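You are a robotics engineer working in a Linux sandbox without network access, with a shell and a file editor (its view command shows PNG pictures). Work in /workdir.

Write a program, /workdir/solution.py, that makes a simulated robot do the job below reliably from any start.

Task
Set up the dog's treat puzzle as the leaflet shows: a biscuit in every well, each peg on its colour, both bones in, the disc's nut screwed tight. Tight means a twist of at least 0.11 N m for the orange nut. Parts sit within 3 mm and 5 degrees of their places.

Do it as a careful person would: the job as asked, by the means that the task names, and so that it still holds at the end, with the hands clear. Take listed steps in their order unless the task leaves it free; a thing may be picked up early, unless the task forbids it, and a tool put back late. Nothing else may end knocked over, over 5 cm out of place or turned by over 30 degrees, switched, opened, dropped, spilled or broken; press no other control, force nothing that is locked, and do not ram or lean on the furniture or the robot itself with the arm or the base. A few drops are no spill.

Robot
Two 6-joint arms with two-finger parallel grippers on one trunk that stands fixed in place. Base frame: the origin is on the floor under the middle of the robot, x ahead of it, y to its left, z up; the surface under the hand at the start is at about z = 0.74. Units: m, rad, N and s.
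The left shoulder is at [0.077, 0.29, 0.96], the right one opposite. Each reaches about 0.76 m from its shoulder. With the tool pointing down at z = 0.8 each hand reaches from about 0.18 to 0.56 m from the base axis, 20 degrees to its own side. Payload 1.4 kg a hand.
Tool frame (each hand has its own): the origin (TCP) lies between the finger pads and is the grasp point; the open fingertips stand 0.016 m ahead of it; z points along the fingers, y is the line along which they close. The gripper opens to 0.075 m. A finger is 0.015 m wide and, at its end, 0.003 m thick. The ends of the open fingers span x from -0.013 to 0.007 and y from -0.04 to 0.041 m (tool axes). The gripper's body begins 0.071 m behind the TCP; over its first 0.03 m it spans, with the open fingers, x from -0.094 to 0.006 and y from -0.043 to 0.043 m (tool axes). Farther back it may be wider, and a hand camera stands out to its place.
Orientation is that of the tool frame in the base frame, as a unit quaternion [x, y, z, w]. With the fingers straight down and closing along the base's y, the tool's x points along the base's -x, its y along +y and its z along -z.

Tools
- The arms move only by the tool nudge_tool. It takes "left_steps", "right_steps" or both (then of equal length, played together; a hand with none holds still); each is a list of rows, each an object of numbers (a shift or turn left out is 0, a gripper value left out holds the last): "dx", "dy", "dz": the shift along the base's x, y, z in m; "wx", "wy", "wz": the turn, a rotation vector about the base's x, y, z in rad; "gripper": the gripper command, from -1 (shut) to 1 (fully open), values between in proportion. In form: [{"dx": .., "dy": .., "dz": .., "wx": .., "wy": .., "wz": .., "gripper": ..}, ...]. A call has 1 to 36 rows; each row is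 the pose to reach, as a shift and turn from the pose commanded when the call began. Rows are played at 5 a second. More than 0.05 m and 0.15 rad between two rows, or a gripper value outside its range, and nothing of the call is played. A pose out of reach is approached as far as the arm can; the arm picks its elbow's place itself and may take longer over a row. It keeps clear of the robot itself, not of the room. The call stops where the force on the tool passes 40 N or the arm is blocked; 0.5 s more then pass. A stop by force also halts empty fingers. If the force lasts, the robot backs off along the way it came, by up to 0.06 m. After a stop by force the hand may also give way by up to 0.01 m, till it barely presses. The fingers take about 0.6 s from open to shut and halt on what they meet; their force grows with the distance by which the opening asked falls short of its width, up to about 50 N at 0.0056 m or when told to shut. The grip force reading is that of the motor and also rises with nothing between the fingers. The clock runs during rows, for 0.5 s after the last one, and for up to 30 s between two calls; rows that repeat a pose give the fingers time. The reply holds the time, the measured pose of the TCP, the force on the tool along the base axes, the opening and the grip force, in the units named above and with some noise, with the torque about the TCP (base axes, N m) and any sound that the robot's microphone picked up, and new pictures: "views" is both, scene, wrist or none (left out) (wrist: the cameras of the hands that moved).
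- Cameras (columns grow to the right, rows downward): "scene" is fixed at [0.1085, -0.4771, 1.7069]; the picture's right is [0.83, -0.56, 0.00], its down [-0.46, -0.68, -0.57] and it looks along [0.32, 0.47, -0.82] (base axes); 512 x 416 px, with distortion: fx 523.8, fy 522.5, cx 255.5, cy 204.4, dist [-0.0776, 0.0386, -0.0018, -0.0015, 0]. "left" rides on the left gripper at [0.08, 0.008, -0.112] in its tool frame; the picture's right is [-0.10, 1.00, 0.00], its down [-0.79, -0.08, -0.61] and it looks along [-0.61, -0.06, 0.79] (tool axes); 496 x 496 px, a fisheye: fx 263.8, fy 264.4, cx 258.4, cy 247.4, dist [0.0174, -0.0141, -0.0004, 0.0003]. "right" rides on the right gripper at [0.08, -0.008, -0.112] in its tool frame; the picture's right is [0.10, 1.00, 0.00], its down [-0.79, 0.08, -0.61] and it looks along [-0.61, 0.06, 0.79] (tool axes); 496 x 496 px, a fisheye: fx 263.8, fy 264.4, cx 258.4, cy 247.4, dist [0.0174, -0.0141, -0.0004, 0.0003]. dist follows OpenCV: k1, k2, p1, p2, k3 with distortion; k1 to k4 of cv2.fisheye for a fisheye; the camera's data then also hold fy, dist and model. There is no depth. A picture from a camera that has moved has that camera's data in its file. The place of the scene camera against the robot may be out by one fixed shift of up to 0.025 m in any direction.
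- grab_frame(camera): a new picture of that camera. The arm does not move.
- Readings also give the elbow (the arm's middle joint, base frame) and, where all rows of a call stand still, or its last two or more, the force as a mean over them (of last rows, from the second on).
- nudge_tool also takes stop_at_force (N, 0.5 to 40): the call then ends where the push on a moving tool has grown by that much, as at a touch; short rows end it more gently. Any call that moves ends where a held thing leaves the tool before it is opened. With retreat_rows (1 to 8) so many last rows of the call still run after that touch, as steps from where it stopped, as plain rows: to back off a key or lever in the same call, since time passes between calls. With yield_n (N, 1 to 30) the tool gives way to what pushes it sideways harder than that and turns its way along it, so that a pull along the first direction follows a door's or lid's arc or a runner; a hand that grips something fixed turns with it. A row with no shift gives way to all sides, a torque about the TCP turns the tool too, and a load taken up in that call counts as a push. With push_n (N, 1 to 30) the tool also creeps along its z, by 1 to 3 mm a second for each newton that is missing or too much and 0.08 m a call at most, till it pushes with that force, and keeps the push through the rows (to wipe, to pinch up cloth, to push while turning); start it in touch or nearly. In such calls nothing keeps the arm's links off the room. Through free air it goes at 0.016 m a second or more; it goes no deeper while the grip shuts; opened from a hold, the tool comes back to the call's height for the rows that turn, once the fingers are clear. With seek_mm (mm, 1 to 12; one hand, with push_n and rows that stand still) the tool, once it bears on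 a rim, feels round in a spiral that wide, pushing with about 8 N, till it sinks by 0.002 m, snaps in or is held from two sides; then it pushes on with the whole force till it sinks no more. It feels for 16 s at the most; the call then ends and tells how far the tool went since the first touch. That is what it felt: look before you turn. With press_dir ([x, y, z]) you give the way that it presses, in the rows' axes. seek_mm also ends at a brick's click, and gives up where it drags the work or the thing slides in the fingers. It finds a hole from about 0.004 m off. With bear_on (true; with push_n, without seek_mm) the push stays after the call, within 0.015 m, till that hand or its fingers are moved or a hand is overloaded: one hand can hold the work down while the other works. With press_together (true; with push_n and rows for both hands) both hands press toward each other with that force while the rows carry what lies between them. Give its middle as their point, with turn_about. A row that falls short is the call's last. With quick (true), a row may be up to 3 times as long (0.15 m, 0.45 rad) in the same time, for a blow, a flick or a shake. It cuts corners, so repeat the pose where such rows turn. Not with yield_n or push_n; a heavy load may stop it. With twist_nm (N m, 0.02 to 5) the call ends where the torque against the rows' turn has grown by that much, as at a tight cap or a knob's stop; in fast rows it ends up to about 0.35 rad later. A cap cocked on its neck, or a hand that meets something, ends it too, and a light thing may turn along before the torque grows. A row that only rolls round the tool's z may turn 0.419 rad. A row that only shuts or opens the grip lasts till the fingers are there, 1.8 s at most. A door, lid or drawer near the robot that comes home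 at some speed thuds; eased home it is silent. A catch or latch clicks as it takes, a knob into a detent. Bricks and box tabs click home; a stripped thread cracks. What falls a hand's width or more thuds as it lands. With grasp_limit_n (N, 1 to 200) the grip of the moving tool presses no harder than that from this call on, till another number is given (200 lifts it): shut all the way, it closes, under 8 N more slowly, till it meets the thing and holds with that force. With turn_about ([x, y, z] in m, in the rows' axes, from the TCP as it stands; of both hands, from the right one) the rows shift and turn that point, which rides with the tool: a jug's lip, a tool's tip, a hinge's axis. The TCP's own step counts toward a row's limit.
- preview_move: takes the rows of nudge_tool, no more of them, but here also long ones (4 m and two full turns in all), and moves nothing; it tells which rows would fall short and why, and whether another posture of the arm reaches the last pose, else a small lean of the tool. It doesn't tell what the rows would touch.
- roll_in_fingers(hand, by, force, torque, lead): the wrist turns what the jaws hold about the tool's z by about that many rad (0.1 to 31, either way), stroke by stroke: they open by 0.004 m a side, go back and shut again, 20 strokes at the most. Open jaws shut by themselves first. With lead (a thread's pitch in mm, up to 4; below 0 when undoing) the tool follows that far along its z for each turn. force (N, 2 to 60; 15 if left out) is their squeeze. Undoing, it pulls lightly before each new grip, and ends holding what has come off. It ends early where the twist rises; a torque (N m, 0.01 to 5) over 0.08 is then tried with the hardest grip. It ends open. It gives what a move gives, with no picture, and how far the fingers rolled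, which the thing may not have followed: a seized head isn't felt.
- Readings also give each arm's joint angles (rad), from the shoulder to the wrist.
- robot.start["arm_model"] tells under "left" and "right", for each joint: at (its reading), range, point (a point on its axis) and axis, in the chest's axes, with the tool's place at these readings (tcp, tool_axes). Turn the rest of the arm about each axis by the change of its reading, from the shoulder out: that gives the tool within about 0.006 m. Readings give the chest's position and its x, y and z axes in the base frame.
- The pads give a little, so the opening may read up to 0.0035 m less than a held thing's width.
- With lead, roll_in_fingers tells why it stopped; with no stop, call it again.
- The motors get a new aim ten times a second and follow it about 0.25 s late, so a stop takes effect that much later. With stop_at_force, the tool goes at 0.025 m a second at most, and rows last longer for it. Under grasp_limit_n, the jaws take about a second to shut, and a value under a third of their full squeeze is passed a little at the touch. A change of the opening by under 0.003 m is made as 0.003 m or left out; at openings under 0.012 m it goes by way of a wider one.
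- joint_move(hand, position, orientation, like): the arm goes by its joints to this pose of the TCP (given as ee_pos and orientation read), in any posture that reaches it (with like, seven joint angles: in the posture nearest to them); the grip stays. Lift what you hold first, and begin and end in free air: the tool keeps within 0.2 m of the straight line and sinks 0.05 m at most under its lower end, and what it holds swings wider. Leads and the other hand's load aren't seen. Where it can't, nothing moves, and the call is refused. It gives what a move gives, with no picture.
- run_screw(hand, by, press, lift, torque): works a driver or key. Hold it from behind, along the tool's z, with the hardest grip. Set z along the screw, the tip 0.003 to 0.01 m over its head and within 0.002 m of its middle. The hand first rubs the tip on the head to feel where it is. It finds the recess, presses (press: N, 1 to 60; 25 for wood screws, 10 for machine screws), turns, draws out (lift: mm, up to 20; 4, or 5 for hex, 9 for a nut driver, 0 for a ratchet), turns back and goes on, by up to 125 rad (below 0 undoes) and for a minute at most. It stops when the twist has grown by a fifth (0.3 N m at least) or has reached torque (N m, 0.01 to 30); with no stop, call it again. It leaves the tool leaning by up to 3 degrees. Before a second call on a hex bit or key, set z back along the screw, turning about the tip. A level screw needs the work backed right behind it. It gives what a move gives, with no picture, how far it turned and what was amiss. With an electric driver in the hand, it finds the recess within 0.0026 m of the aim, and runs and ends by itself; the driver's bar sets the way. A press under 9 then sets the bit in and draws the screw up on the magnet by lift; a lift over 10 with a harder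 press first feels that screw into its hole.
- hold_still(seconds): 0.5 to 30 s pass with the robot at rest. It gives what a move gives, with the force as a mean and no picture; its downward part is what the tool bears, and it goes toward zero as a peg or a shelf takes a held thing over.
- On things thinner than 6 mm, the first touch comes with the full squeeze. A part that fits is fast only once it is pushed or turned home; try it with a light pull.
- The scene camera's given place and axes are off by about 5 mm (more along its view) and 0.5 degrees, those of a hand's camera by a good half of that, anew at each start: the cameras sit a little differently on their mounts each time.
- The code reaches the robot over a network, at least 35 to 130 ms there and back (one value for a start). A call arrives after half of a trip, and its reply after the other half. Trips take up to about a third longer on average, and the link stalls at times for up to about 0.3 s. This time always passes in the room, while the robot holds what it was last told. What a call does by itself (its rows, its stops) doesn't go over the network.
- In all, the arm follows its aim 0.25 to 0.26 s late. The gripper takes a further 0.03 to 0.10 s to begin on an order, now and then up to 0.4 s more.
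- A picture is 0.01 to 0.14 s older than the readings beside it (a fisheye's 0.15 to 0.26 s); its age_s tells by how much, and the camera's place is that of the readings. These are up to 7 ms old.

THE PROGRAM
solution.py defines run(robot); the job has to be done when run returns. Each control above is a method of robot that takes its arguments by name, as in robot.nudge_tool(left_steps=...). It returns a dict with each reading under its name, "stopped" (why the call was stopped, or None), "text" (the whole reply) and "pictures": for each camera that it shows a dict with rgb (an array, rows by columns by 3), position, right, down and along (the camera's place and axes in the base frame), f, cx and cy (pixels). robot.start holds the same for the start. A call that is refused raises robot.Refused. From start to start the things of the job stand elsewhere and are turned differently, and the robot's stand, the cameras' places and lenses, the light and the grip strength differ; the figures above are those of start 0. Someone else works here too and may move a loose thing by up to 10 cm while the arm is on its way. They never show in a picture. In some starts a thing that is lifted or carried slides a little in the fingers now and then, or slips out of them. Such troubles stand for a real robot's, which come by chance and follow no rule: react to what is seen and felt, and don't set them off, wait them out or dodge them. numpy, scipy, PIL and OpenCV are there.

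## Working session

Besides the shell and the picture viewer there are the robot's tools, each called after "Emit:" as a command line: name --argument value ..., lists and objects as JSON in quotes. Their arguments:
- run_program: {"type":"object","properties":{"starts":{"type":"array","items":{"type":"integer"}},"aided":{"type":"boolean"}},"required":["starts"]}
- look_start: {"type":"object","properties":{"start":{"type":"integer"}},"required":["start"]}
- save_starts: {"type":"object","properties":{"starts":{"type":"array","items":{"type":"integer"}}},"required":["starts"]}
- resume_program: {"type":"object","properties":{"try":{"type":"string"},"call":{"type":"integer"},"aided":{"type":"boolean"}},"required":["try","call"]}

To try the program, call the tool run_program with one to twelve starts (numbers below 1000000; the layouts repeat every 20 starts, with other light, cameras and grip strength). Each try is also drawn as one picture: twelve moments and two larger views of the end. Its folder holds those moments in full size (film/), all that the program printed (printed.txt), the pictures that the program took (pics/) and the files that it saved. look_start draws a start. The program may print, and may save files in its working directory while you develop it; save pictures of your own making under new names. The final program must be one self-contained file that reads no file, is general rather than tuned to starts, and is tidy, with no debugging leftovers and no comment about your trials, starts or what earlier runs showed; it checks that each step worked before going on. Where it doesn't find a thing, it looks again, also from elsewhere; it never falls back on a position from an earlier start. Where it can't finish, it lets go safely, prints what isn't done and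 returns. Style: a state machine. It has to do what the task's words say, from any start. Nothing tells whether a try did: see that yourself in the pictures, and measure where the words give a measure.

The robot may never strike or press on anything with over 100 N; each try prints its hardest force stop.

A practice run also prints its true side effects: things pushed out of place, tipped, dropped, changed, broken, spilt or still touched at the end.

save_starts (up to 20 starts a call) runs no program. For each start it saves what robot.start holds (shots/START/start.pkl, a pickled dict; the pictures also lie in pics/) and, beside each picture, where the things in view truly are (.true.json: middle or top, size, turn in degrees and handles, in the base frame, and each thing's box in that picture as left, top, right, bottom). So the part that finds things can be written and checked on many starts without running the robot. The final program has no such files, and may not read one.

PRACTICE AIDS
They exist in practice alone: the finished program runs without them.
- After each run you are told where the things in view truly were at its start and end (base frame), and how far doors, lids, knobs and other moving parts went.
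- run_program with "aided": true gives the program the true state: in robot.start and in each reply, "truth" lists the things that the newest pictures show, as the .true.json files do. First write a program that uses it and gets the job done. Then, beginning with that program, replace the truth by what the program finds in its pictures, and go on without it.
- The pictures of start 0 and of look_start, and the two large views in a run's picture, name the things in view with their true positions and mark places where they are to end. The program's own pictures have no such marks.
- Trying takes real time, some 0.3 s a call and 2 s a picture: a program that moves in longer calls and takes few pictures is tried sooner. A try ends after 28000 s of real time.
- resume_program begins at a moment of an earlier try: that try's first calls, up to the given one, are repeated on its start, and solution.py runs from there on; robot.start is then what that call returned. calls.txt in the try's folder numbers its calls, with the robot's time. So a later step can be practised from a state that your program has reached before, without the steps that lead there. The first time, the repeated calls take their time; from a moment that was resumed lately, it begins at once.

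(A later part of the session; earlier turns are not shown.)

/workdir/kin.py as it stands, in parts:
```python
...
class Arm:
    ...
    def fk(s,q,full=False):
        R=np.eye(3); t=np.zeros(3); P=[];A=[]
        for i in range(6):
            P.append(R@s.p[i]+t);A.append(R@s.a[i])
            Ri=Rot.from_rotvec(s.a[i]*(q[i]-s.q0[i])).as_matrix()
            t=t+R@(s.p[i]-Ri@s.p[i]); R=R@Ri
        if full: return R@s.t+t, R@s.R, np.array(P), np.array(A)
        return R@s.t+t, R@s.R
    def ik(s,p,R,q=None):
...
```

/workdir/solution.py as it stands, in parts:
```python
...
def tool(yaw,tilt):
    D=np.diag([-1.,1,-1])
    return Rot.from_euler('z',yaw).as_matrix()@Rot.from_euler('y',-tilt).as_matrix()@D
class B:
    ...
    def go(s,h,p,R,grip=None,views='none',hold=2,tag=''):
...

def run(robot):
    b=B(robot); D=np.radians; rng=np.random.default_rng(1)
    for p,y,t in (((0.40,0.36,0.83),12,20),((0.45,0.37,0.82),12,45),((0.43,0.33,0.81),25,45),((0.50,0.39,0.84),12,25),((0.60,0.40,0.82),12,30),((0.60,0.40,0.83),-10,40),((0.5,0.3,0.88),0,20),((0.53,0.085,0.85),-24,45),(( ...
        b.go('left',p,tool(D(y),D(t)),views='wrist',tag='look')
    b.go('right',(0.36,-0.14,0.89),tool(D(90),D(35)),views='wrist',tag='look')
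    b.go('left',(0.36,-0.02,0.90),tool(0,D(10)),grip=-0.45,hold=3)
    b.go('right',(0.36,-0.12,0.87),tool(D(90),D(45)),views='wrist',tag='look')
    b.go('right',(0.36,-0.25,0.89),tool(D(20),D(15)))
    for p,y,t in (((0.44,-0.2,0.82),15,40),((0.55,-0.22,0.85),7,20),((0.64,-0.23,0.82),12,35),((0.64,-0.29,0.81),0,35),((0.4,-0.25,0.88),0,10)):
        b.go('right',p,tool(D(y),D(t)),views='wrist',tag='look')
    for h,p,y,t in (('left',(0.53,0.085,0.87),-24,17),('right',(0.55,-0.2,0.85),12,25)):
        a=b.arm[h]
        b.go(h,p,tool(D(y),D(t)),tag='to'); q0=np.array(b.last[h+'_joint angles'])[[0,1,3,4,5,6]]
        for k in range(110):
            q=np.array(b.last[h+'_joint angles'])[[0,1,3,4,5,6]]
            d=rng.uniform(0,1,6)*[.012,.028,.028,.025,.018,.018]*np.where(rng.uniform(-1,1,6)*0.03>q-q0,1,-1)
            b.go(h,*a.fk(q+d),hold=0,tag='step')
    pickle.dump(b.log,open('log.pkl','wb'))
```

View /workdir/tmp/a.png

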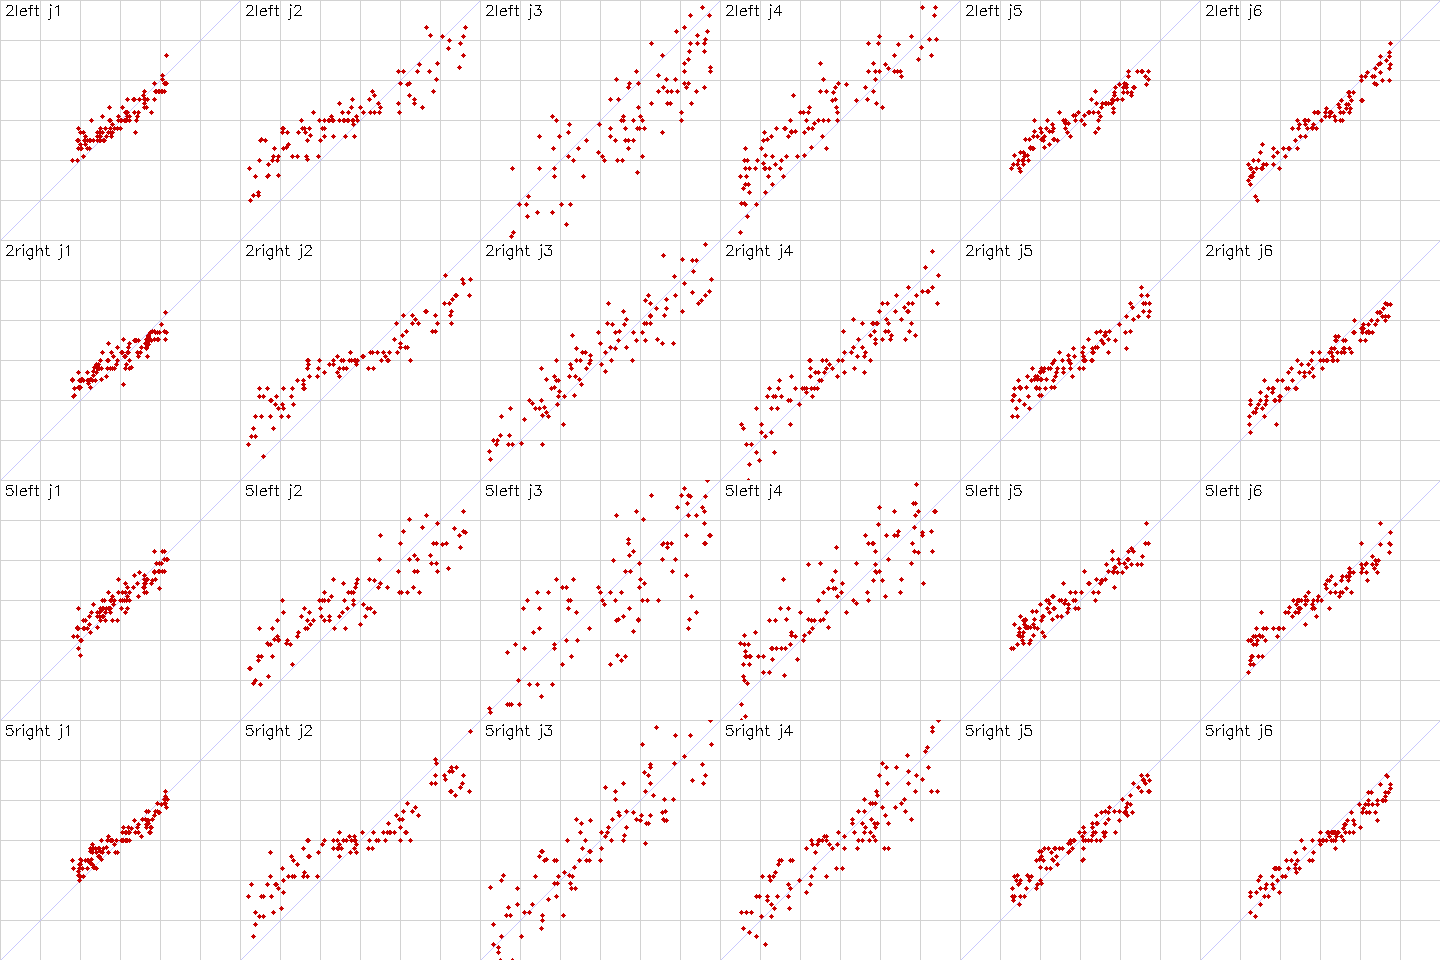

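View /workdir/tmp/b.png

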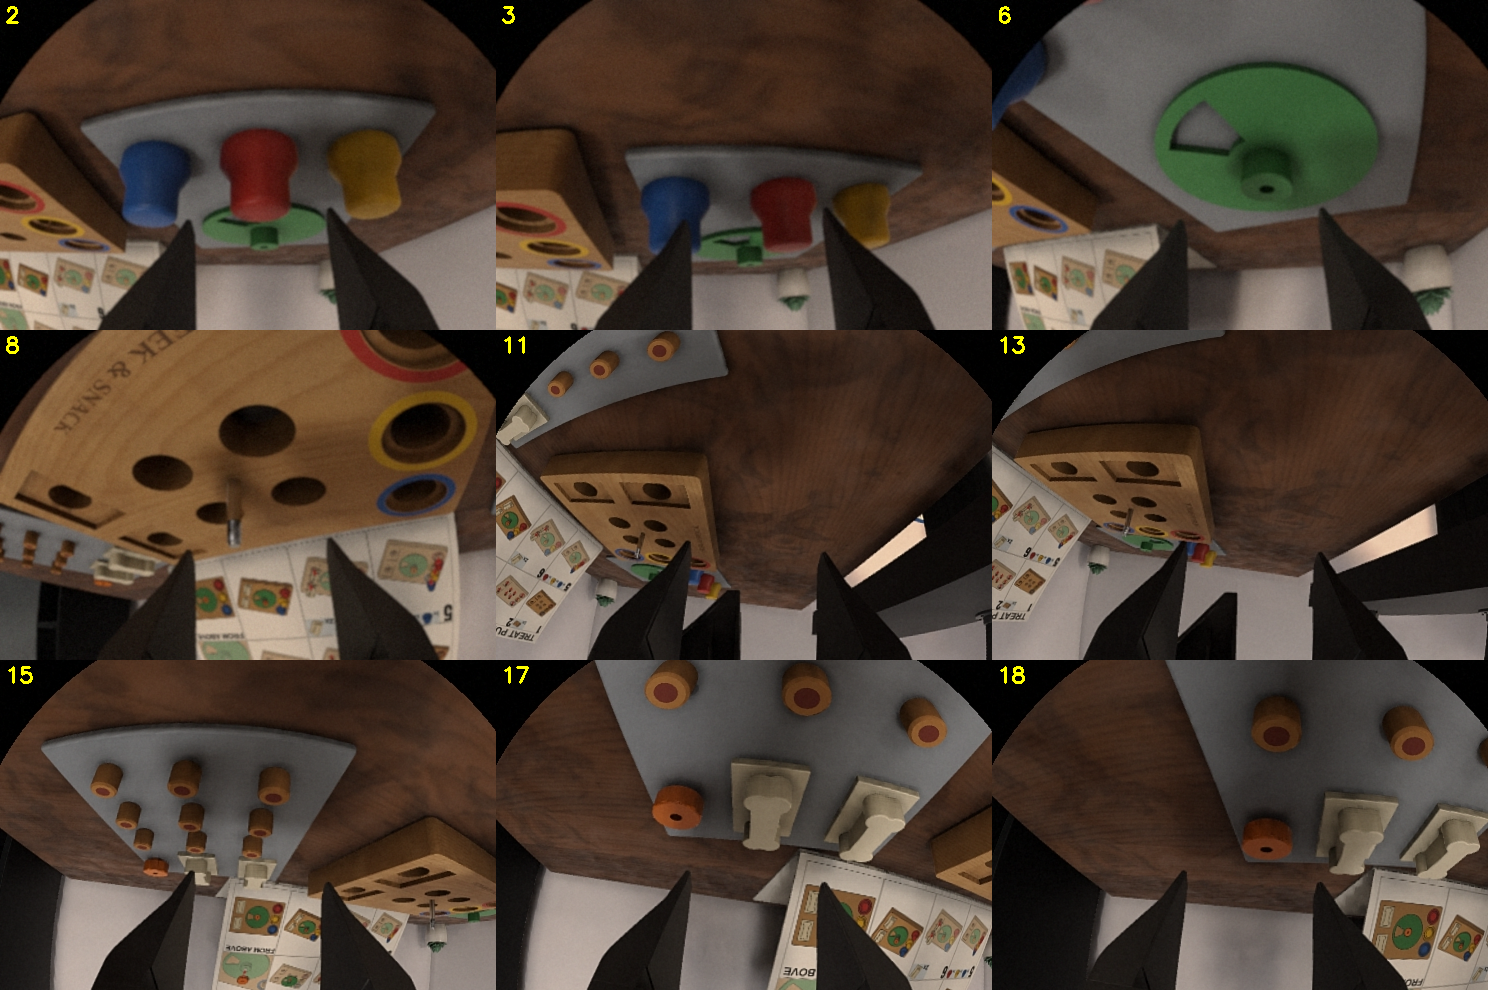

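```bash
cd /workdir; cat > fr3.py <<'EOF'
from kin import *; from show import *
for s in range(2):
    L=pickle.load(open(f'runs/003_start{s}/log.pkl','rb'))
    for l in L:
        if l.get('tag')=='grip': h=l['hand']; print(s,h,(l[h+'_ee_pos']-l['cmd'][0])*1000,l[h+'_joint angles'],l[h+'_width'],l.get(h+'_mean force'))
for s in (2,5):
    L=pickle.load(open(f'runs/004_start{s}/log.pkl','rb'))
    for h in ('left','right'):
        a=Arm(L[0]['arm_model'][h]); P=[];Js=[];dt=[]
        for l0,l in zip(L,L[1:]):
            if l.get('hand')!=h or l['tag']!='step': continue
            q0,q=[np.array(x[h+'_joint angles'])[[0,1,3,4,5,6]] for x in (l0,l)]
            qc,e=a.ik(*l['cmd'],q); P.append((qc-q0,q-q0)); p,R,PP,A=a.fk(q,True); J=np.vstack([np.cross(A,p-PP).T,A.T]); dt.append(l['time']-l0['time'])
        P=np.array(P)*1000; w=np.array([2.5,7,4,4,4.5,3.5])
        r=P[:,1]-(P[:,0]-w*np.tanh(P[:,0]/w/1.5))
        c=r@J.T
        print(s,h,'dt',np.round(np.percentile(dt,[0,50,100]),2),'joint res',r.std(0).round(1),'cart',c.std(0).round(2),'mean',c.mean(0).round(2),'autocorr',[round(float(np.corrcoef(c[1:,k],c[:-1,k])[0,1]),2) for k in range(6)])
        if s==5 and h=='left': print(np.round(c[:40,:3].T,1))
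EOF
python3 fr3.py
```

```text
0 left [-1.3  0.4 -4. ] [0.449, 0.749, 0.0, 1.248, 0.806, 1.585, 0.028] 0.0491 [-0.3, 0.19, -0.34]
0 left [-1.2  0.4 -3.9] [0.449, 0.747, 0.0, 1.248, 0.806, 1.585, 0.028] 0.0231 [0.92, -0.72, -0.42]
0 left [-1.3  0.2 -3.9] [0.449, 0.747, 0.0, 1.248, 0.805, 1.585, 0.028] 0.0 [1.15, -0.58, -0.03]
0 left [-1.1  0.2 -3.8] [0.449, 0.747, 0.0, 1.248, 0.805, 1.585, 0.028] 0.0748 [1.03, -0.52, -0.11]
0 right [ 0.8 -1.1 -0.6] [0.597, 0.983, 0.0, 0.815, 0.997, 1.58, 0.017] 0.0491 [-0.23, -0.05, -0.27]
0 right [ 0.7 -0.9 -0.6] [0.597, 0.983, 0.0, 0.815, 0.997, 1.58, 0.017] 0.0231 [1.71, 1.12, 0.43]
0 right [ 0.5 -0.8 -0.6] [0.599, 0.983, 0.0, 0.815, 0.997, 1.58, 0.017] 0.0 [1.33, 0.68, 0.19]
0 right [ 0.4 -0.7 -0.8] [0.599, 0.981, 0.0, 0.815, 0.995, 1.58, 0.019] 0.0748 [-1.4, -1.13, -0.27]
1 left [1.3 0.1 1. ] [0.447, 0.745, 0.0, 1.236, 0.812, 1.587, 0.03] 0.0489 [-1.25, 0.65, -0.39]
1 left [1.  0.1 1. ] [0.447, 0.745, 0.0, 1.236, 0.813, 1.587, 0.03] 0.023 [-1.96, 0.62, -0.31]
1 left [ 0.3 -0.3 -0.3] [0.447, 0.745, 0.0, 1.241, 0.808, 1.581, 0.028] 0.0 [0.79, -0.48, 0.18]
1 left [ 0.6 -0.8  0.4] [0.447, 0.745, 0.0, 1.237, 0.81, 1.581, 0.028] 0.0748 [-0.35, 0.11, -0.02]
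1 right [ 0.8 -1.4  0.4] [0.599, 0.981, 0.0, 0.812, 0.998, 1.583, 0.021] 0.0489 [-1.98, -1.5, -0.69]
1 right [ 0.8 -1.2  0.5] [0.599, 0.981, 0.0, 0.812, 0.998, 1.583, 0.021] 0.023 [1.47, 1.15, 0.12]
1 right [ 0.8 -1.3 -0.3] [0.599, 0.981, 0.0, 0.813, 0.998, 1.583, 0.021] 0.0 [1.22, 0.66, 0.45]
1 right [ 2.  -0.1  4.1] [0.597, 0.981, 0.0, 0.798, 1.007, 1.58, 0.021] 0.0745 [-1.16, -0.96, -0.12]
2 left dt [0.7 0.8 1. ] joint res [2.  3.9 7.6 5.  2.1 2.3] cart [1.   0.98 1.54 2.8  3.76 2.49] mean [-0.08  0.02 -0.16  1.43  1.83  0.13] autocorr [-0.05, 0.07, -0.09, -0.14, -0.07, -0.16]
2 right dt [0.7 0.8 1. ] joint res [2.  3.4 4.9 4.1 2.5 2.2] cart [1.05 0.91 1.44 2.29 4.14 2.6 ] mean [-0.3   0.   -0.65 -1.46  1.17  0.17] autocorr [0.09, -0.08, -0.02, -0.09, -0.17, -0.07]
5 left dt [0.7 0.8 1. ] joint res [ 2.1  4.5 10.9  6.1  2.4  2.4] cart [1.5  1.12 2.17 3.26 5.25 2.51] mean [-0.07  0.29 -0.34  2.1   1.03  1.34] autocorr [0.2, 0.31, -0.03, -0.13, 0.01, -0.19]
[[-2.2  0.  -2.2 -0.7 -0.9 -1.2 -0.4 -0.4 -3.1  1.   1.5  0.3 -0.7  1.6 -2.2  0.9  0.7  0.3 -1.9  2.2  1.5 -0.  -0.5 -0.2  0.4 -0.2 -0.4 -0.7 -3.9  0.   3.  -0.3 -0.9  0.4  0.1  3.8  4.  -0.8  0.4
  -1.4]
 [ 1.3 -0.7  0.8  1.4  3.1  1.4  1.5  0.2  1.  -0.7 -1.3 -0.9  0.8  1.   0.6  0.6  1.5 -0.9 -0.2 -1.2 -0.6  0.3  2.1  1.3  0.4 -0.2  2.   0.4  1.8  0.7  2.4  0.2  0.6  2.4  0.5 -1.6  0.3  0.3  1.1
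   0.4]
 [-4.4  1.5 -4.1  0.3 -2.  -0.7  0.8 -0.3 -3.4  2.5  0.4  2.4 -0.8 -1.1 -4.6  1.5 -2.1 -0.4 -5.5  0.7  2.  -0.6 -0.6 -2.2 -1.2 -1.1 -1.1  0.2 -5.4 -1.1  3.9  0.2 -1.  -1.7  0.5  1.4  5.5 -2.2 -1.9
  -3.6]]
5 right dt [0.7 0.8 1. ] joint res [1.7 3.5 6.7 4.9 2.4 2.1] cart [1.14 0.85 1.57 2.25 4.08 2.32] mean [-0.26  0.05 -0.52 -0.73  1.22  1.11] autocorr [0.09, 0.13, -0.07, -0.14, -0.16, -0.09]
```

```bash
cd /workdir; python3 - <<'EOF'
s=open('solution.py').read()
s=s[:s.index('def run(robot)')]+'''
def run(robot):
    b=B(robot); D=np.radians; h='left'
    p=np.array((0.53,0.085,0.87)); R=tool(D(-24),D(17)); b.go(h,p,R)
    def rep(name,f,n=16):
        P=[];F=[];t=b.last['time']
        for k in range(n):
            b.last=f(); P.append((np.array(b.last[h+'_ee_pos'])-p)*1000); F.append(b.last.get(h+'_mean force',[0,0,0]))
        P=np.array(P)
        print(name,'dt',round((b.last['time']-t)/n,2),'mean',P.mean(0).round(1),'std',P.std(0).round(2),'Fstd',np.std(F,0).round(2)); print(P.T.round(1))
    N=lambda rows,**k: robot.nudge_tool(left_steps=rows,**k)
    z=lambda *a:[{'dz':v/1000} for v in a]
    rep('hold',lambda:robot.hold_still(seconds=0.5),8)
    rep('zero1',lambda:N(z(0)))
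    rep('zero6',lambda:N(z(0,0,0,0,0,0)))
    rep('grip',lambda:N([{'gripper':0.5}]))
    def two(rows,**k):
        N(z(10)); return N(rows,**k)
    rep('down1',lambda:two(z(-10)))
    rep('down slow',lambda:two(z(*range(-1,-11,-1))))
    rep('down hold',lambda:two(z(-5,-10,-10,-10,-10,-10)))
    rep('down force',lambda:two(z(-10),stop_at_force=20))
    def jm():
        N(z(10)); return robot.joint_move(hand=h,position=list(map(float,p)),orientation=list(map(float,Rot.from_matrix(R).as_quat())))
    rep('jm',jm)
    rep('hold',lambda:robot.hold_still(seconds=2),8)
'''
open('solution.py','w').write(s)
EOF
```

```text
(no output)
```

Emit:
run_program --starts '[5]'

```text
start 5: the program ran to its end; ended at 263 s after 225 calls; force stops 0; side effects: none; picture: runs/005_start5/film.png
truly, at the start (base frame, m): treat puzzle base middle [0.53, 0.085, 0.779], turned -90.0 degrees; dog biscuit middle [0.44, -0.196, 0.757], turned -167.0 degrees; dog biscuit middle [0.453, -0.25, 0.757], turned -127.0 degrees; dog biscuit middle [0.466, -0.305, 0.757], turned -87.0 degrees; dog biscuit middle [0.492, -0.186, 0.757], turned -47.0 degrees; dog biscuit middle [0.505, -0.241, 0.757], turned -7.0 degrees; dog biscuit middle [0.518, -0.295, 0.757], turned 33.0 degrees; dog biscuit middle [0.544, -0.177, 0.757], turned 73.0 degrees; dog biscuit middle [0.557, -0.231, 0.757], turned 113.0 degrees; dog biscuit middle [0.57, -0.286, 0.757], turned 153.0 degrees; red peg middle [0.462, 0.368, 0.769], turned -168.0 degrees; yellow peg middle [0.449, 0.433, 0.769], turned -168.0 degrees; blue peg middle [0.476, 0.303, 0.769], turned -168.0 degrees; bone lid middle [0.634, -0.145, 0.76], turned -77.0 degrees; bone lid middle [0.651, -0.218, 0.76], turned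 -77.0 degrees; green disc middle [0.609, 0.399, 0.761], turned -138.0 degrees
truly, at the end (base frame, m): treat puzzle base middle [0.53, 0.085, 0.779], turned -90.0 degrees; dog biscuit middle [0.44, -0.196, 0.757], turned -167.0 degrees; dog biscuit middle [0.453, -0.25, 0.757], turned -127.0 degrees; dog biscuit middle [0.466, -0.305, 0.757], turned -87.0 degrees; dog biscuit middle [0.492, -0.186, 0.757], turned -47.0 degrees; dog biscuit middle [0.505, -0.241, 0.757], turned -7.0 degrees; dog biscuit middle [0.518, -0.295, 0.757], turned 33.0 degrees; dog biscuit middle [0.544, -0.177, 0.757], turned 73.0 degrees; dog biscuit middle [0.557, -0.231, 0.757], turned 113.0 degrees; dog biscuit middle [0.57, -0.286, 0.757], turned 153.0 degrees; red peg middle [0.462, 0.368, 0.769], turned -168.0 degrees; yellow peg middle [0.449, 0.433, 0.769], turned -168.0 degrees; blue peg middle [0.476, 0.303, 0.769], turned -168.0 degrees; bone lid middle [0.634, -0.145, 0.76], turned -77.0 degrees; bone lid middle [0.651, -0.218, 0.76], turned -77.0 degrees; green disc middle [0.609, 0.399, 0.761], turned -138.0 degrees
-1.3]]
zero6 dt 1.79 mean [-1.7 -1.6 -0.3] std [0.38 0.13 0.51] Fstd [0.4  0.17 0.17]
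[[-2.4 -2.3 -2.2 -2.  -1.9 -1.8 -1.7 -1.7 -1.6 -1.5 -1.4 -1.4 -1.3 -1.3 -1.2 -1.2]
 [-1.4 -1.4 -1.4 -1.5 -1.5 -1.5 -1.5 -1.5 -1.6 -1.7 -1.7 -1.7 -1.7 -1.7 -1.7 -1.8]
 [-1.2 -1.  -0.9 -0.8 -0.7 -0.6 -0.5 -0.4 -0.3  0.   0.1  0.1  0.2  0.3  0.4  0.4]]
grip dt 0.81 mean [ 0.1 -1.9  3.4] std [0.   0.05 0.07] Fstd [0.27 0.18 0.13]
[[ 0.1  0.1  0.1  0.1  0.1  0.1  0.1  0.1  0.1  0.1  0.1  0.1  0.1  0.1  0.1  0.1]
 [-2.  -2.  -2.  -2.  -2.  -2.  -1.9 -1.9 -1.9 -1.9 -1.9 -1.9 -1.9 -1.9 -1.9 -1.9]
 [ 3.5  3.5  3.5  3.4  3.4  3.4  3.4  3.4  3.4  3.4  3.3  3.3  3.3  3.3  3.3  3.3]]
down1 dt 1.6 mean [-1.   1.2 -1.2] std [1.12 0.81 3.07] Fstd [0. 0. 0.]
[[ 0.1 -2.4  0.3  0.7 -1.6 -2.6 -1.2 -1.1 -1.9 -2.3 -0.6 -2.8  0.  -1.   0.2  0. ]
 [ 1.7  2.2  0.5  1.7  2.1  2.5  1.1  1.9  0.4  0.   0.2  1.2  1.4  2.  -0.1  1. ]
 [ 3.8 -4.4  2.9  2.6 -4.  -5.5 -2.  -3.9 -3.3 -3.5  1.6 -4.4  2.1 -2.3  1.7  0.1]]
down slow dt 3.39 mean [-0.9  1.1 -1. ] std [0.74 0.47 2.03] Fstd [0. 0. 0.]
[[-0.1 -1.3 -1.1 -0.9  0.4 -0.8 -0.7 -2.3 -1.3 -2.2 -0.5  0.4 -1.  -1.6 -0.6 -0.9]
 [ 1.3  1.9  1.   0.9  0.7  0.4  1.3  2.   1.4  1.6  0.3  1.   0.6  1.   1.1  1. ]
 [ 0.2 -4.4  0.1 -0.7  1.7  0.2 -0.9 -5.6 -2.  -3.6  2.5  0.1 -0.6 -1.5 -1.  -0.7]]
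down hold dt 2.6 mean [-0.8  1.1 -1.4] std [0.55 0.41 1.53] Fstd [1.14 0.6  0.24]
[[ 0.4 -1.2 -0.7 -0.4 -0.2 -0.9 -1.2 -1.  -0.4 -0.6 -1.  -1.1 -2.  -0.1 -0.6 -1.2]
 [ 1.1  2.   0.8  1.   0.5  1.4  1.4  0.4  1.2  1.4  1.1  1.1  0.7  1.3  0.9  1.7]
 [-0.1 -4.9 -0.7 -0.5  0.5 -2.1 -2.1 -2.1  0.2 -2.  -1.4 -1.1 -3.9  0.3  0.3 -2.8]]
down force dt 1.8 mean [-1.5  1.7 -2.7] std [1.28 0.83 2.17] Fstd [0. 0. 0.]
[[-1.3 -2.  -3.3  0.1  0.1 -1.3 -0.9 -1.1 -2.  -1.7 -3.1 -0.4 -3.  -3.6  0.9 -2.1]
 [ 1.8  1.6  2.2  2.   0.6  0.3  0.3  1.4  2.   1.4  2.   1.7  1.9  2.7  1.9  3.7]
 [-2.9 -3.2 -5.2  0.3  0.2 -2.4 -0.8 -1.3 -4.  -2.6 -4.8 -1.7 -6.  -6.5  0.8 -3.7]]
jm dt 1.62 mean [-0.4  0.6 -0.2] std [0.67 0.43 2.13] Fstd [0. 0. 0.]
[[ 0.6  0.  -0.5 -0.4 -0.2  1.   0.2  0.  -0.8 -1.3  0.1 -1.3 -0.9 -1.4 -0.6 -0.8]
 [ 0.8  0.   0.6  0.9  0.4  0.2  0.4  0.6  1.6  0.8  0.6  0.6  0.7  0.9  0.1 -0.3]
 [ 3.7  2.6  1.5  0.4  0.9  3.   1.6 -0.9 -2.8 -2.6 -1.1 -3.2 -1.  -2.7 -1.2 -1. ]]
hold dt 2.57 mean [-0.7  0.6 -1.5] std [0.08 0.04 0.05] Fstd [0.13 0.13 0.09]
[[-0.6 -0.6 -0.7 -0.7 -0.7 -0.8 -0.8 -0.8]
 [ 0.5  0.5  0.6  0.6  0.6  0.6  0.6  0.6]
 [-1.4 -1.4 -1.4 -1.5 -1.5 -1.5 -1.5 -1.5]]
```

```bash
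cd /workdir; cat runs/005_start5/printed.txt
```

```text
hold dt 1.08 mean [-3.7 -1.1 -2.8] std [0.41 0.04 0.31] Fstd [0.23 0.19 0.15]
[[-4.2 -4.1 -4.  -3.9 -3.8 -3.3 -3.2 -3.1]
 [-1.  -1.  -1.1 -1.1 -1.1 -1.1 -1.1 -1.1]
 [-3.3 -3.2 -3.1 -2.9 -2.8 -2.6 -2.5 -2.4]]
zero1 dt 0.79 mean [-2.7 -1.3 -1.8] std [0.17 0.09 0.31] Fstd [0.31 0.23 0.18]
[[-3.  -2.9 -2.9 -2.8 -3.  -2.9 -2.8 -2.8 -2.7 -2.7 -2.6 -2.6 -2.5 -2.6 -2.5 -2.5]
 [-1.1 -1.1 -1.2 -1.2 -1.3 -1.3 -1.3 -1.3 -1.3 -1.4 -1.4 -1.4 -1.4 -1.3 -1.3 -1.3]
 [-2.3 -2.2 -2.1 -2.1 -2.  -1.9 -1.9 -1.8 -1.7 -1.7 -1.6 -1.5 -1.5 -1.4 -1.3 -1.3]]
zero6 dt 1.79 mean [-1.7 -1.6 -0.3] std [0.38 0.13 0.51] Fstd [0.4  0.17 0.17]
[[-2.4 -2.3 -2.2 -2.  -1.9 -1.8 -1.7 -1.7 -1.6 -1.5 -1.4 -1.4 -1.3 -1.3 -1.2 -1.2]
 [-1.4 -1.4 -1.4 -1.5 -1.5 -1.5 -1.5 -1.5 -1.6 -1.7 -1.7 -1.7 -1.7 -1.7 -1.7 -1.8]
 [-1.2 -1.  -0.9 -0.8 -0.7 -0.6 -0.5 -0.4 -0.3  0.   0.1  0.1  0.2  0.3  0.4  0.4]]
grip dt 0.81 mean [ 0.1 -1.9  3.4] std [0.   0.05 0.07] Fstd [0.27 0.18 0.13]
[[ 0.1  0.1  0.1  0.1  0.1  0.1  0.1  0.1  0.1  0.1  0.1  0.1  0.1  0.1  0.1  0.1]
 [-2.  -2.  -2.  -2.  -2.  -2.  -1.9 -1.9 -1.9 -1.9 -1.9 -1.9 -1.9 -1.9 -1.9 -1.9]
 [ 3.5  3.5  3.5  3.4  3.4  3.4  3.4  3.4  3.4  3.4  3.3  3.3  3.3  3.3  3.3  3.3]]
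down1 dt 1.6 mean [-1.   1.2 -1.2] std [1.12 0.81 3.07] Fstd [0. 0. 0.]
[[ 0.1 -2.4  0.3  0.7 -1.6 -2.6 -1.2 -1.1 -1.9 -2.3 -0.6 -2.8  0.  -1.   0.2  0. ]
 [ 1.7  2.2  0.5  1.7  2.1  2.5  1.1  1.9  0.4  0.   0.2  1.2  1.4  2.  -0.1  1. ]
 [ 3.8 -4.4  2.9  2.6 -4.  -5.5 -2.  -3.9 -3.3 -3.5  1.6 -4.4  2.1 -2.3  1.7  0.1]]
down slow dt 3.39 mean [-0.9  1.1 -1. ] std [0.74 0.47 2.03] Fstd [0. 0. 0.]
[[-0.1 -1.3 -1.1 -0.9  0.4 -0.8 -0.7 -2.3 -1.3 -2.2 -0.5  0.4 -1.  -1.6 -0.6 -0.9]
 [ 1.3  1.9  1.   0.9  0.7  0.4  1.3  2.   1.4  1.6  0.3  1.   0.6  1.   1.1  1. ]
 [ 0.2 -4.4  0.1 -0.7  1.7  0.2 -0.9 -5.6 -2.  -3.6  2.5  0.1 -0.6 -1.5 -1.  -0.7]]
down hold dt 2.6 mean [-0.8  1.1 -1.4] std [0.55 0.41 1.53] Fstd [1.14 0.6  0.24]
[[ 0.4 -1.2 -0.7 -0.4 -0.2 -0.9 -1.2 -1.  -0.4 -0.6 -1.  -1.1 -2.  -0.1 -0.6 -1.2]
 [ 1.1  2.   0.8  1.   0.5  1.4  1.4  0.4  1.2  1.4  1.1  1.1  0.7  1.3  0.9  1.7]
 [-0.1 -4.9 -0.7 -0.5  0.5 -2.1 -2.1 -2.1  0.2 -2.  -1.4 -1.1 -3.9  0.3  0.3 -2.8]]
down force dt 1.8 mean [-1.5  1.7 -2.7] std [1.28 0.83 2.17] Fstd [0. 0. 0.]
[[-1.3 -2.  -3.3  0.1  0.1 -1.3 -0.9 -1.1 -2.  -1.7 -3.1 -0.4 -3.  -3.6  0.9 -2.1]
 [ 1.8  1.6  2.2  2.   0.6  0.3  0.3  1.4  2.   1.4  2.   1.7  1.9  2.7  1.9  3.7]
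 [-2.9 -3.2 -5.2  0.3  0.2 -2.4 -0.8 -1.3 -4.  -2.6 -4.8 -1.7 -6.  -6.5  0.8 -3.7]]
jm dt 1.62 mean [-0.4  0.6 -0.2] std [0.67 0.43 2.13] Fstd [0. 0. 0.]
[[ 0.6  0.  -0.5 -0.4 -0.2  1.   0.2  0.  -0.8 -1.3  0.1 -1.3 -0.9 -1.4 -0.6 -0.8]
 [ 0.8  0.   0.6  0.9  0.4  0.2  0.4  0.6  1.6  0.8  0.6  0.6  0.7  0.9  0.1 -0.3]
 [ 3.7  2.6  1.5  0.4  0.9  3.   1.6 -0.9 -2.8 -2.6 -1.1 -3.2 -1.  -2.7 -1.2 -1. ]]
hold dt 2.57 mean [-0.7  0.6 -1.5] std [0.08 0.04 0.05] Fstd [0.13 0.13 0.09]
[[-0.6 -0.6 -0.7 -0.7 -0.7 -0.8 -0.8 -0.8]
 [ 0.5  0.5  0.6  0.6  0.6  0.6  0.6  0.6]
 [-1.4 -1.4 -1.4 -1.5 -1.5 -1.5 -1.5 -1.5]]
```

```bash
mkdir -p /workdir/src; cd /workdir; cat > src/a_geometry.py <<'EOF'
import cv2
import numpy as np
from scipy.spatial import ConvexHull
from scipy.spatial.transform import Rotation

MM = 0.001
DEG = np.pi / 180
UP = np.array([0.0, 0.0, 1.0])


# ---------------------------------------------------------------- poses (4 x 4 matrices)

def pose(at=(0, 0, 0), axes=None):
    matrix = np.eye(4)
    matrix[:3, 3] = at
    if axes is not None:
        matrix[:3, :3] = axes
    return matrix


def rotation(vector):
    return Rotation.from_rotvec(vector).as_matrix()


def squared(axes):
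    """The rotation nearest to three rounded axes, given as rows."""
    return Rotation.from_matrix(np.transpose(axes)).as_matrix()


def level(at, yaw=0.0):
    return pose(at, rotation(yaw * UP))


def inverse(frame):
    return pose(-frame[:3, :3].T @ frame[:3, 3], frame[:3, :3].T)


def carried(frame, points):
    return np.asarray(points) @ frame[:3, :3].T + frame[:3, 3]


def moved(frame, step):
    """The frame shifted by step[:3] and turned about its origin by step[3:], in outer axes."""
    return pose(frame[:3, 3] + step[:3], rotation(step[3:]) @ frame[:3, :3])


def step_to(start, end):
    turn = Rotation.from_matrix(end[:3, :3] @ start[:3, :3].T).as_rotvec()
    return np.r_[end[:3, 3] - start[:3, 3], turn]


def raised(frame, height):
    return pose(frame[:3, 3] + height * UP, frame[:3, :3])


def yaw_of(frame):
    return np.arctan2(frame[1, 0] - frame[0, 1], frame[0, 0] + frame[1, 1])


def lean_of(frame):
    return np.arccos(np.clip(frame[2, 2], -1, 1))


def wrapped(angle, period=2 * np.pi):
    return (angle + period / 2) % period - period / 2


def length(vectors):
    return np.linalg.norm(vectors, axis=-1)


def unit(vectors):
    return vectors / (length(vectors)[..., None] + 1e-12)


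def tool_axes(heading, tilt):
    """Fingers that close level and lean from straight down by tilt toward the heading."""
    return rotation(heading * UP) @ rotation([0, -tilt, 0]) @ np.diag([-1.0, 1.0, -1.0])


# ---------------------------------------------------------------- shapes

def circle(middle, radius, count=36):
    angles = np.arange(count) * 2 * np.pi / count
    return np.add(middle, radius * np.stack([np.cos(angles), np.sin(angles), 0 * angles], -1))


def rectangle(middle, half_x, half_y):
    return np.add(middle, np.array([[1, -1, 0], [1, 1, 0], [-1, 1, 0], [-1, -1, 0]]) * [half_x, half_y, 0])


def dotted(starts, ends, spacing):
    """Evenly spaced points on the line segments, with the index of each one's segment."""
    spans = length(ends - starts)
    totals = np.cumsum(spans)
    marks = np.arange(spacing / 2, totals[-1], spacing)
    index = np.searchsorted(totals, marks)
    back = (totals[index] - marks) / spans[index]
    return ends[index] + back[:, None] * (starts - ends)[index], index


class Solid:
    """A convex body."""

    def __init__(self, *point_sets):
        self.points = np.vstack(point_sets)
        hull = ConvexHull(self.points)
        self.planes, face = np.unique(hull.equations.round(7), axis=0, return_inverse=True)
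        edges = [(*np.delete(hull.simplices[i], k), face[i], face[j])
                 for i, neighbours in enumerate(hull.neighbors) for k, j in enumerate(neighbours)
                 if face[i] < face[j]]
        self.edges = np.array(edges)

    def outline(self, eye, spacing):
        """Points of the silhouette seen from the eye, with its direction and outward normal there."""
        faces_eye = self.planes[:, :3] @ eye + self.planes[:, 3] > 0
        edges = self.edges[faces_eye[self.edges[:, 2]] != faces_eye[self.edges[:, 3]]]
        if not len(edges):
            return np.zeros((3, 0, 3))
        starts, ends = self.points[edges[:, 0]], self.points[edges[:, 1]]
        points, index = dotted(starts, ends, spacing)
        along = unit(ends - starts)[index]
        outward = unit(np.cross(along, points - eye))
        outward *= np.sign(np.sum(outward * (points - self.points.mean(0)), 1))[:, None]
        return np.array([points, along, outward])

    def entry(self, eye, points, grown=0.0):
        """Where each ray from the eye enters the body, as a share of the way to its point."""
        gap = self.planes[:, :3] @ eye + self.planes[:, 3] - grown
        rate = (points - eye) @ self.planes[:, :3].T
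        share = -gap / np.where(abs(rate) < 1e-12, 1e-12, rate)
        enters = np.where(rate < 0, share, 0).max(1)
        leaves = np.where(rate >= 0, share, np.inf).min(1)
        return np.where(enters < leaves, enters, np.inf)

    def gap(self, points):
        """About how far the points are outside the body; below zero inside."""
        return (points @ self.planes[:, :3].T + self.planes[:, 3]).max(1)


def lathed(*profile, middle=(0, 0)):
    """The convex body of revolution through the (radius, height) pairs, given in mm."""
    return Solid(*[circle((*middle, height), radius) * MM for radius, height in profile])


def extruded(outline, height):
    return Solid(outline * MM, (outline + height * UP) * MM)


class Mark:
    """A closed line on a level face, anticlockwise from above, across which the cue rises outward."""

    def __init__(self, corners, cue, facing=1, wall=0):
        self.starts = np.asarray(corners) * MM
        self.ends = np.roll(self.starts, -1, 0)
        self.cue, self.facing, self.wall = cue, facing, wall * MM

    def outline(self, eye, spacing):
        if self.facing * unit(eye - self.starts.mean(0))[2] < 0.2:
            return np.zeros((3, 0, 3))
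        points, index = dotted(self.starts, self.ends, spacing)
        along = unit(self.ends - self.starts)[index]
        outward = np.cross(along, UP)
        wall_shows = np.sum(outward * (eye - points), 1) < 0
        return np.array([points - np.outer(wall_shows, self.facing * self.wall * UP), along, outward])
EOF
cat > tmp/t1.py <<'EOF'
import sys; sys.path.insert(0,'.')
from cam import *; from show import *
# colour statistics at the true places, start pictures
import json
for i in range(20):
    s=pickle.load(open(f'shots/{i}/start.pkl','rb')); im=s['pictures']['left']['rgb'].astype(float)
    T=json.load(open(f'shots/{i}/pics/000_left.true.json'))['things']; o={}
    for t in T:
        if 'box' not in t or t['name'] in('dog biscuit','bone lid'): continue
        l,u,r,d=t['box']; w=r-l;h=d-u; px=im[max(0,int(u+h*.3)):int(d-h*.3),int(l+w*.3):int(r-w*.3)].reshape(-1,3)
        if len(px): o[t['name'][:3]]=np.median(px,0).astype(int).tolist()
    print(i,o,'black',im[:4,:4].mean().round(1),'noise',np.std(np.diff(im[100:140,200:260,1],axis=1)).round(1))
EOF
python3 tmp/t1.py
```

```text
0 {'tre': [154, 110, 65], 'red': [98, 23, 18], 'yel': [114, 78, 11], 'blu': [27, 45, 79], 'gre': [64, 104, 60]} black 0.4 noise 2.1
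1 {'tre': [171, 126, 83], 'red': [107, 28, 24], 'yel': [125, 91, 16], 'blu': [29, 53, 98], 'gre': [72, 120, 76]} black 1.9 noise 2.7
2 {'tre': [156, 114, 68], 'red': [94, 23, 17], 'yel': [110, 77, 12], 'blu': [25, 45, 77], 'gre': [57, 96, 56]} black 0.6 noise 1.3
3 {'tre': [140, 102, 61], 'red': [81, 20, 16], 'yel': [89, 63, 10], 'blu': [21, 40, 71], 'gre': [54, 93, 55]} black 0.6 noise 1.7
4 {'tre': [165, 122, 73], 'red': [97, 24, 20], 'yel': [108, 75, 11], 'blu': [26, 48, 84], 'gre': [71, 115, 70]} black 0.3 noise 1.5
5 {'tre': [143, 102, 59], 'red': [81, 19, 13], 'yel': [95, 63, 8], 'blu': [25, 39, 62], 'gre': [60, 90, 53]} black 0.9 noise 2.3
6 {'tre': [136, 108, 69], 'red': [98, 26, 22], 'yel': [94, 71, 12], 'blu': [24, 49, 84], 'gre': [58, 106, 67]} black 0.1 noise 2.2
7 {'tre': [154, 115, 71], 'red': [102, 27, 22], 'yel': [107, 76, 13], 'blu': [30, 52, 88], 'gre': [66, 112, 68]} black 0.1 noise 1.5
8 {'tre': [118, 83, 49], 'red': [76, 16, 13], 'yel': [90, 61, 8], 'blu': [20, 36, 65], 'gre': [40, 64, 38]} black 0.1 noise 1.2
9 {'tre': [143, 99, 60], 'red': [94, 22, 17], 'yel': [101, 65, 9], 'blu': [25, 41, 72], 'gre': [52, 79, 48]} black 1.2 noise 2.6
10 {'tre': [148, 111, 69], 'red': [90, 23, 20], 'yel': [110, 79, 13], 'blu': [28, 53, 93], 'gre': [66, 100, 67]} black 0.2 noise 1.7
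11 {'tre': [169, 127, 79], 'red': [100, 26, 22], 'yel': [142, 105, 19], 'blu': [30, 53, 94], 'gre': [72, 107, 70]} black 0.2 noise 1.8
12 {'tre': [146, 107, 62], 'red': [85, 21, 16], 'yel': [102, 71, 11], 'blu': [29, 49, 82], 'gre': [55, 86, 52]} black 0.4 noise 1.2
13 {'tre': [180, 132, 78], 'red': [84, 20, 16], 'yel': [115, 80, 11], 'blu': [25, 43, 73], 'gre': [65, 108, 62]} black 1.2 noise 3.2
14 {'tre': [176, 127, 79], 'red': [99, 24, 19], 'yel': [150, 108, 18], 'blu': [28, 49, 87], 'gre': [62, 100, 61]} black 0.2 noise 1.7
15 {'tre': [150, 105, 61], 'red': [100, 23, 18], 'yel': [121, 82, 12], 'blu': [34, 50, 77], 'gre': [62, 70, 57]} black 0.1 noise 1.4
16 {'tre': [139, 101, 61], 'red': [107, 27, 22], 'yel': [121, 88, 16], 'blu': [29, 53, 92], 'gre': [61, 97, 59]} black 1.1 noise 1.4
17 {'tre': [138, 105, 63], 'red': [87, 23, 18], 'yel': [107, 79, 13], 'blu': [24, 45, 78], 'gre': [56, 90, 56]} black 0.5 noise 2.5
18 {'tre': [118, 80, 45], 'red': [76, 18, 14], 'yel': [90, 60, 8], 'blu': [19, 33, 57], 'gre': [47, 69, 42]} black 0.3 noise 1.4
19 {'tre': [144, 102, 60], 'red': [94, 21, 16], 'yel': [102, 68, 9], 'blu': [30, 42, 64], 'gre': [68, 71, 62]} black 1.9 noise 2.3
```

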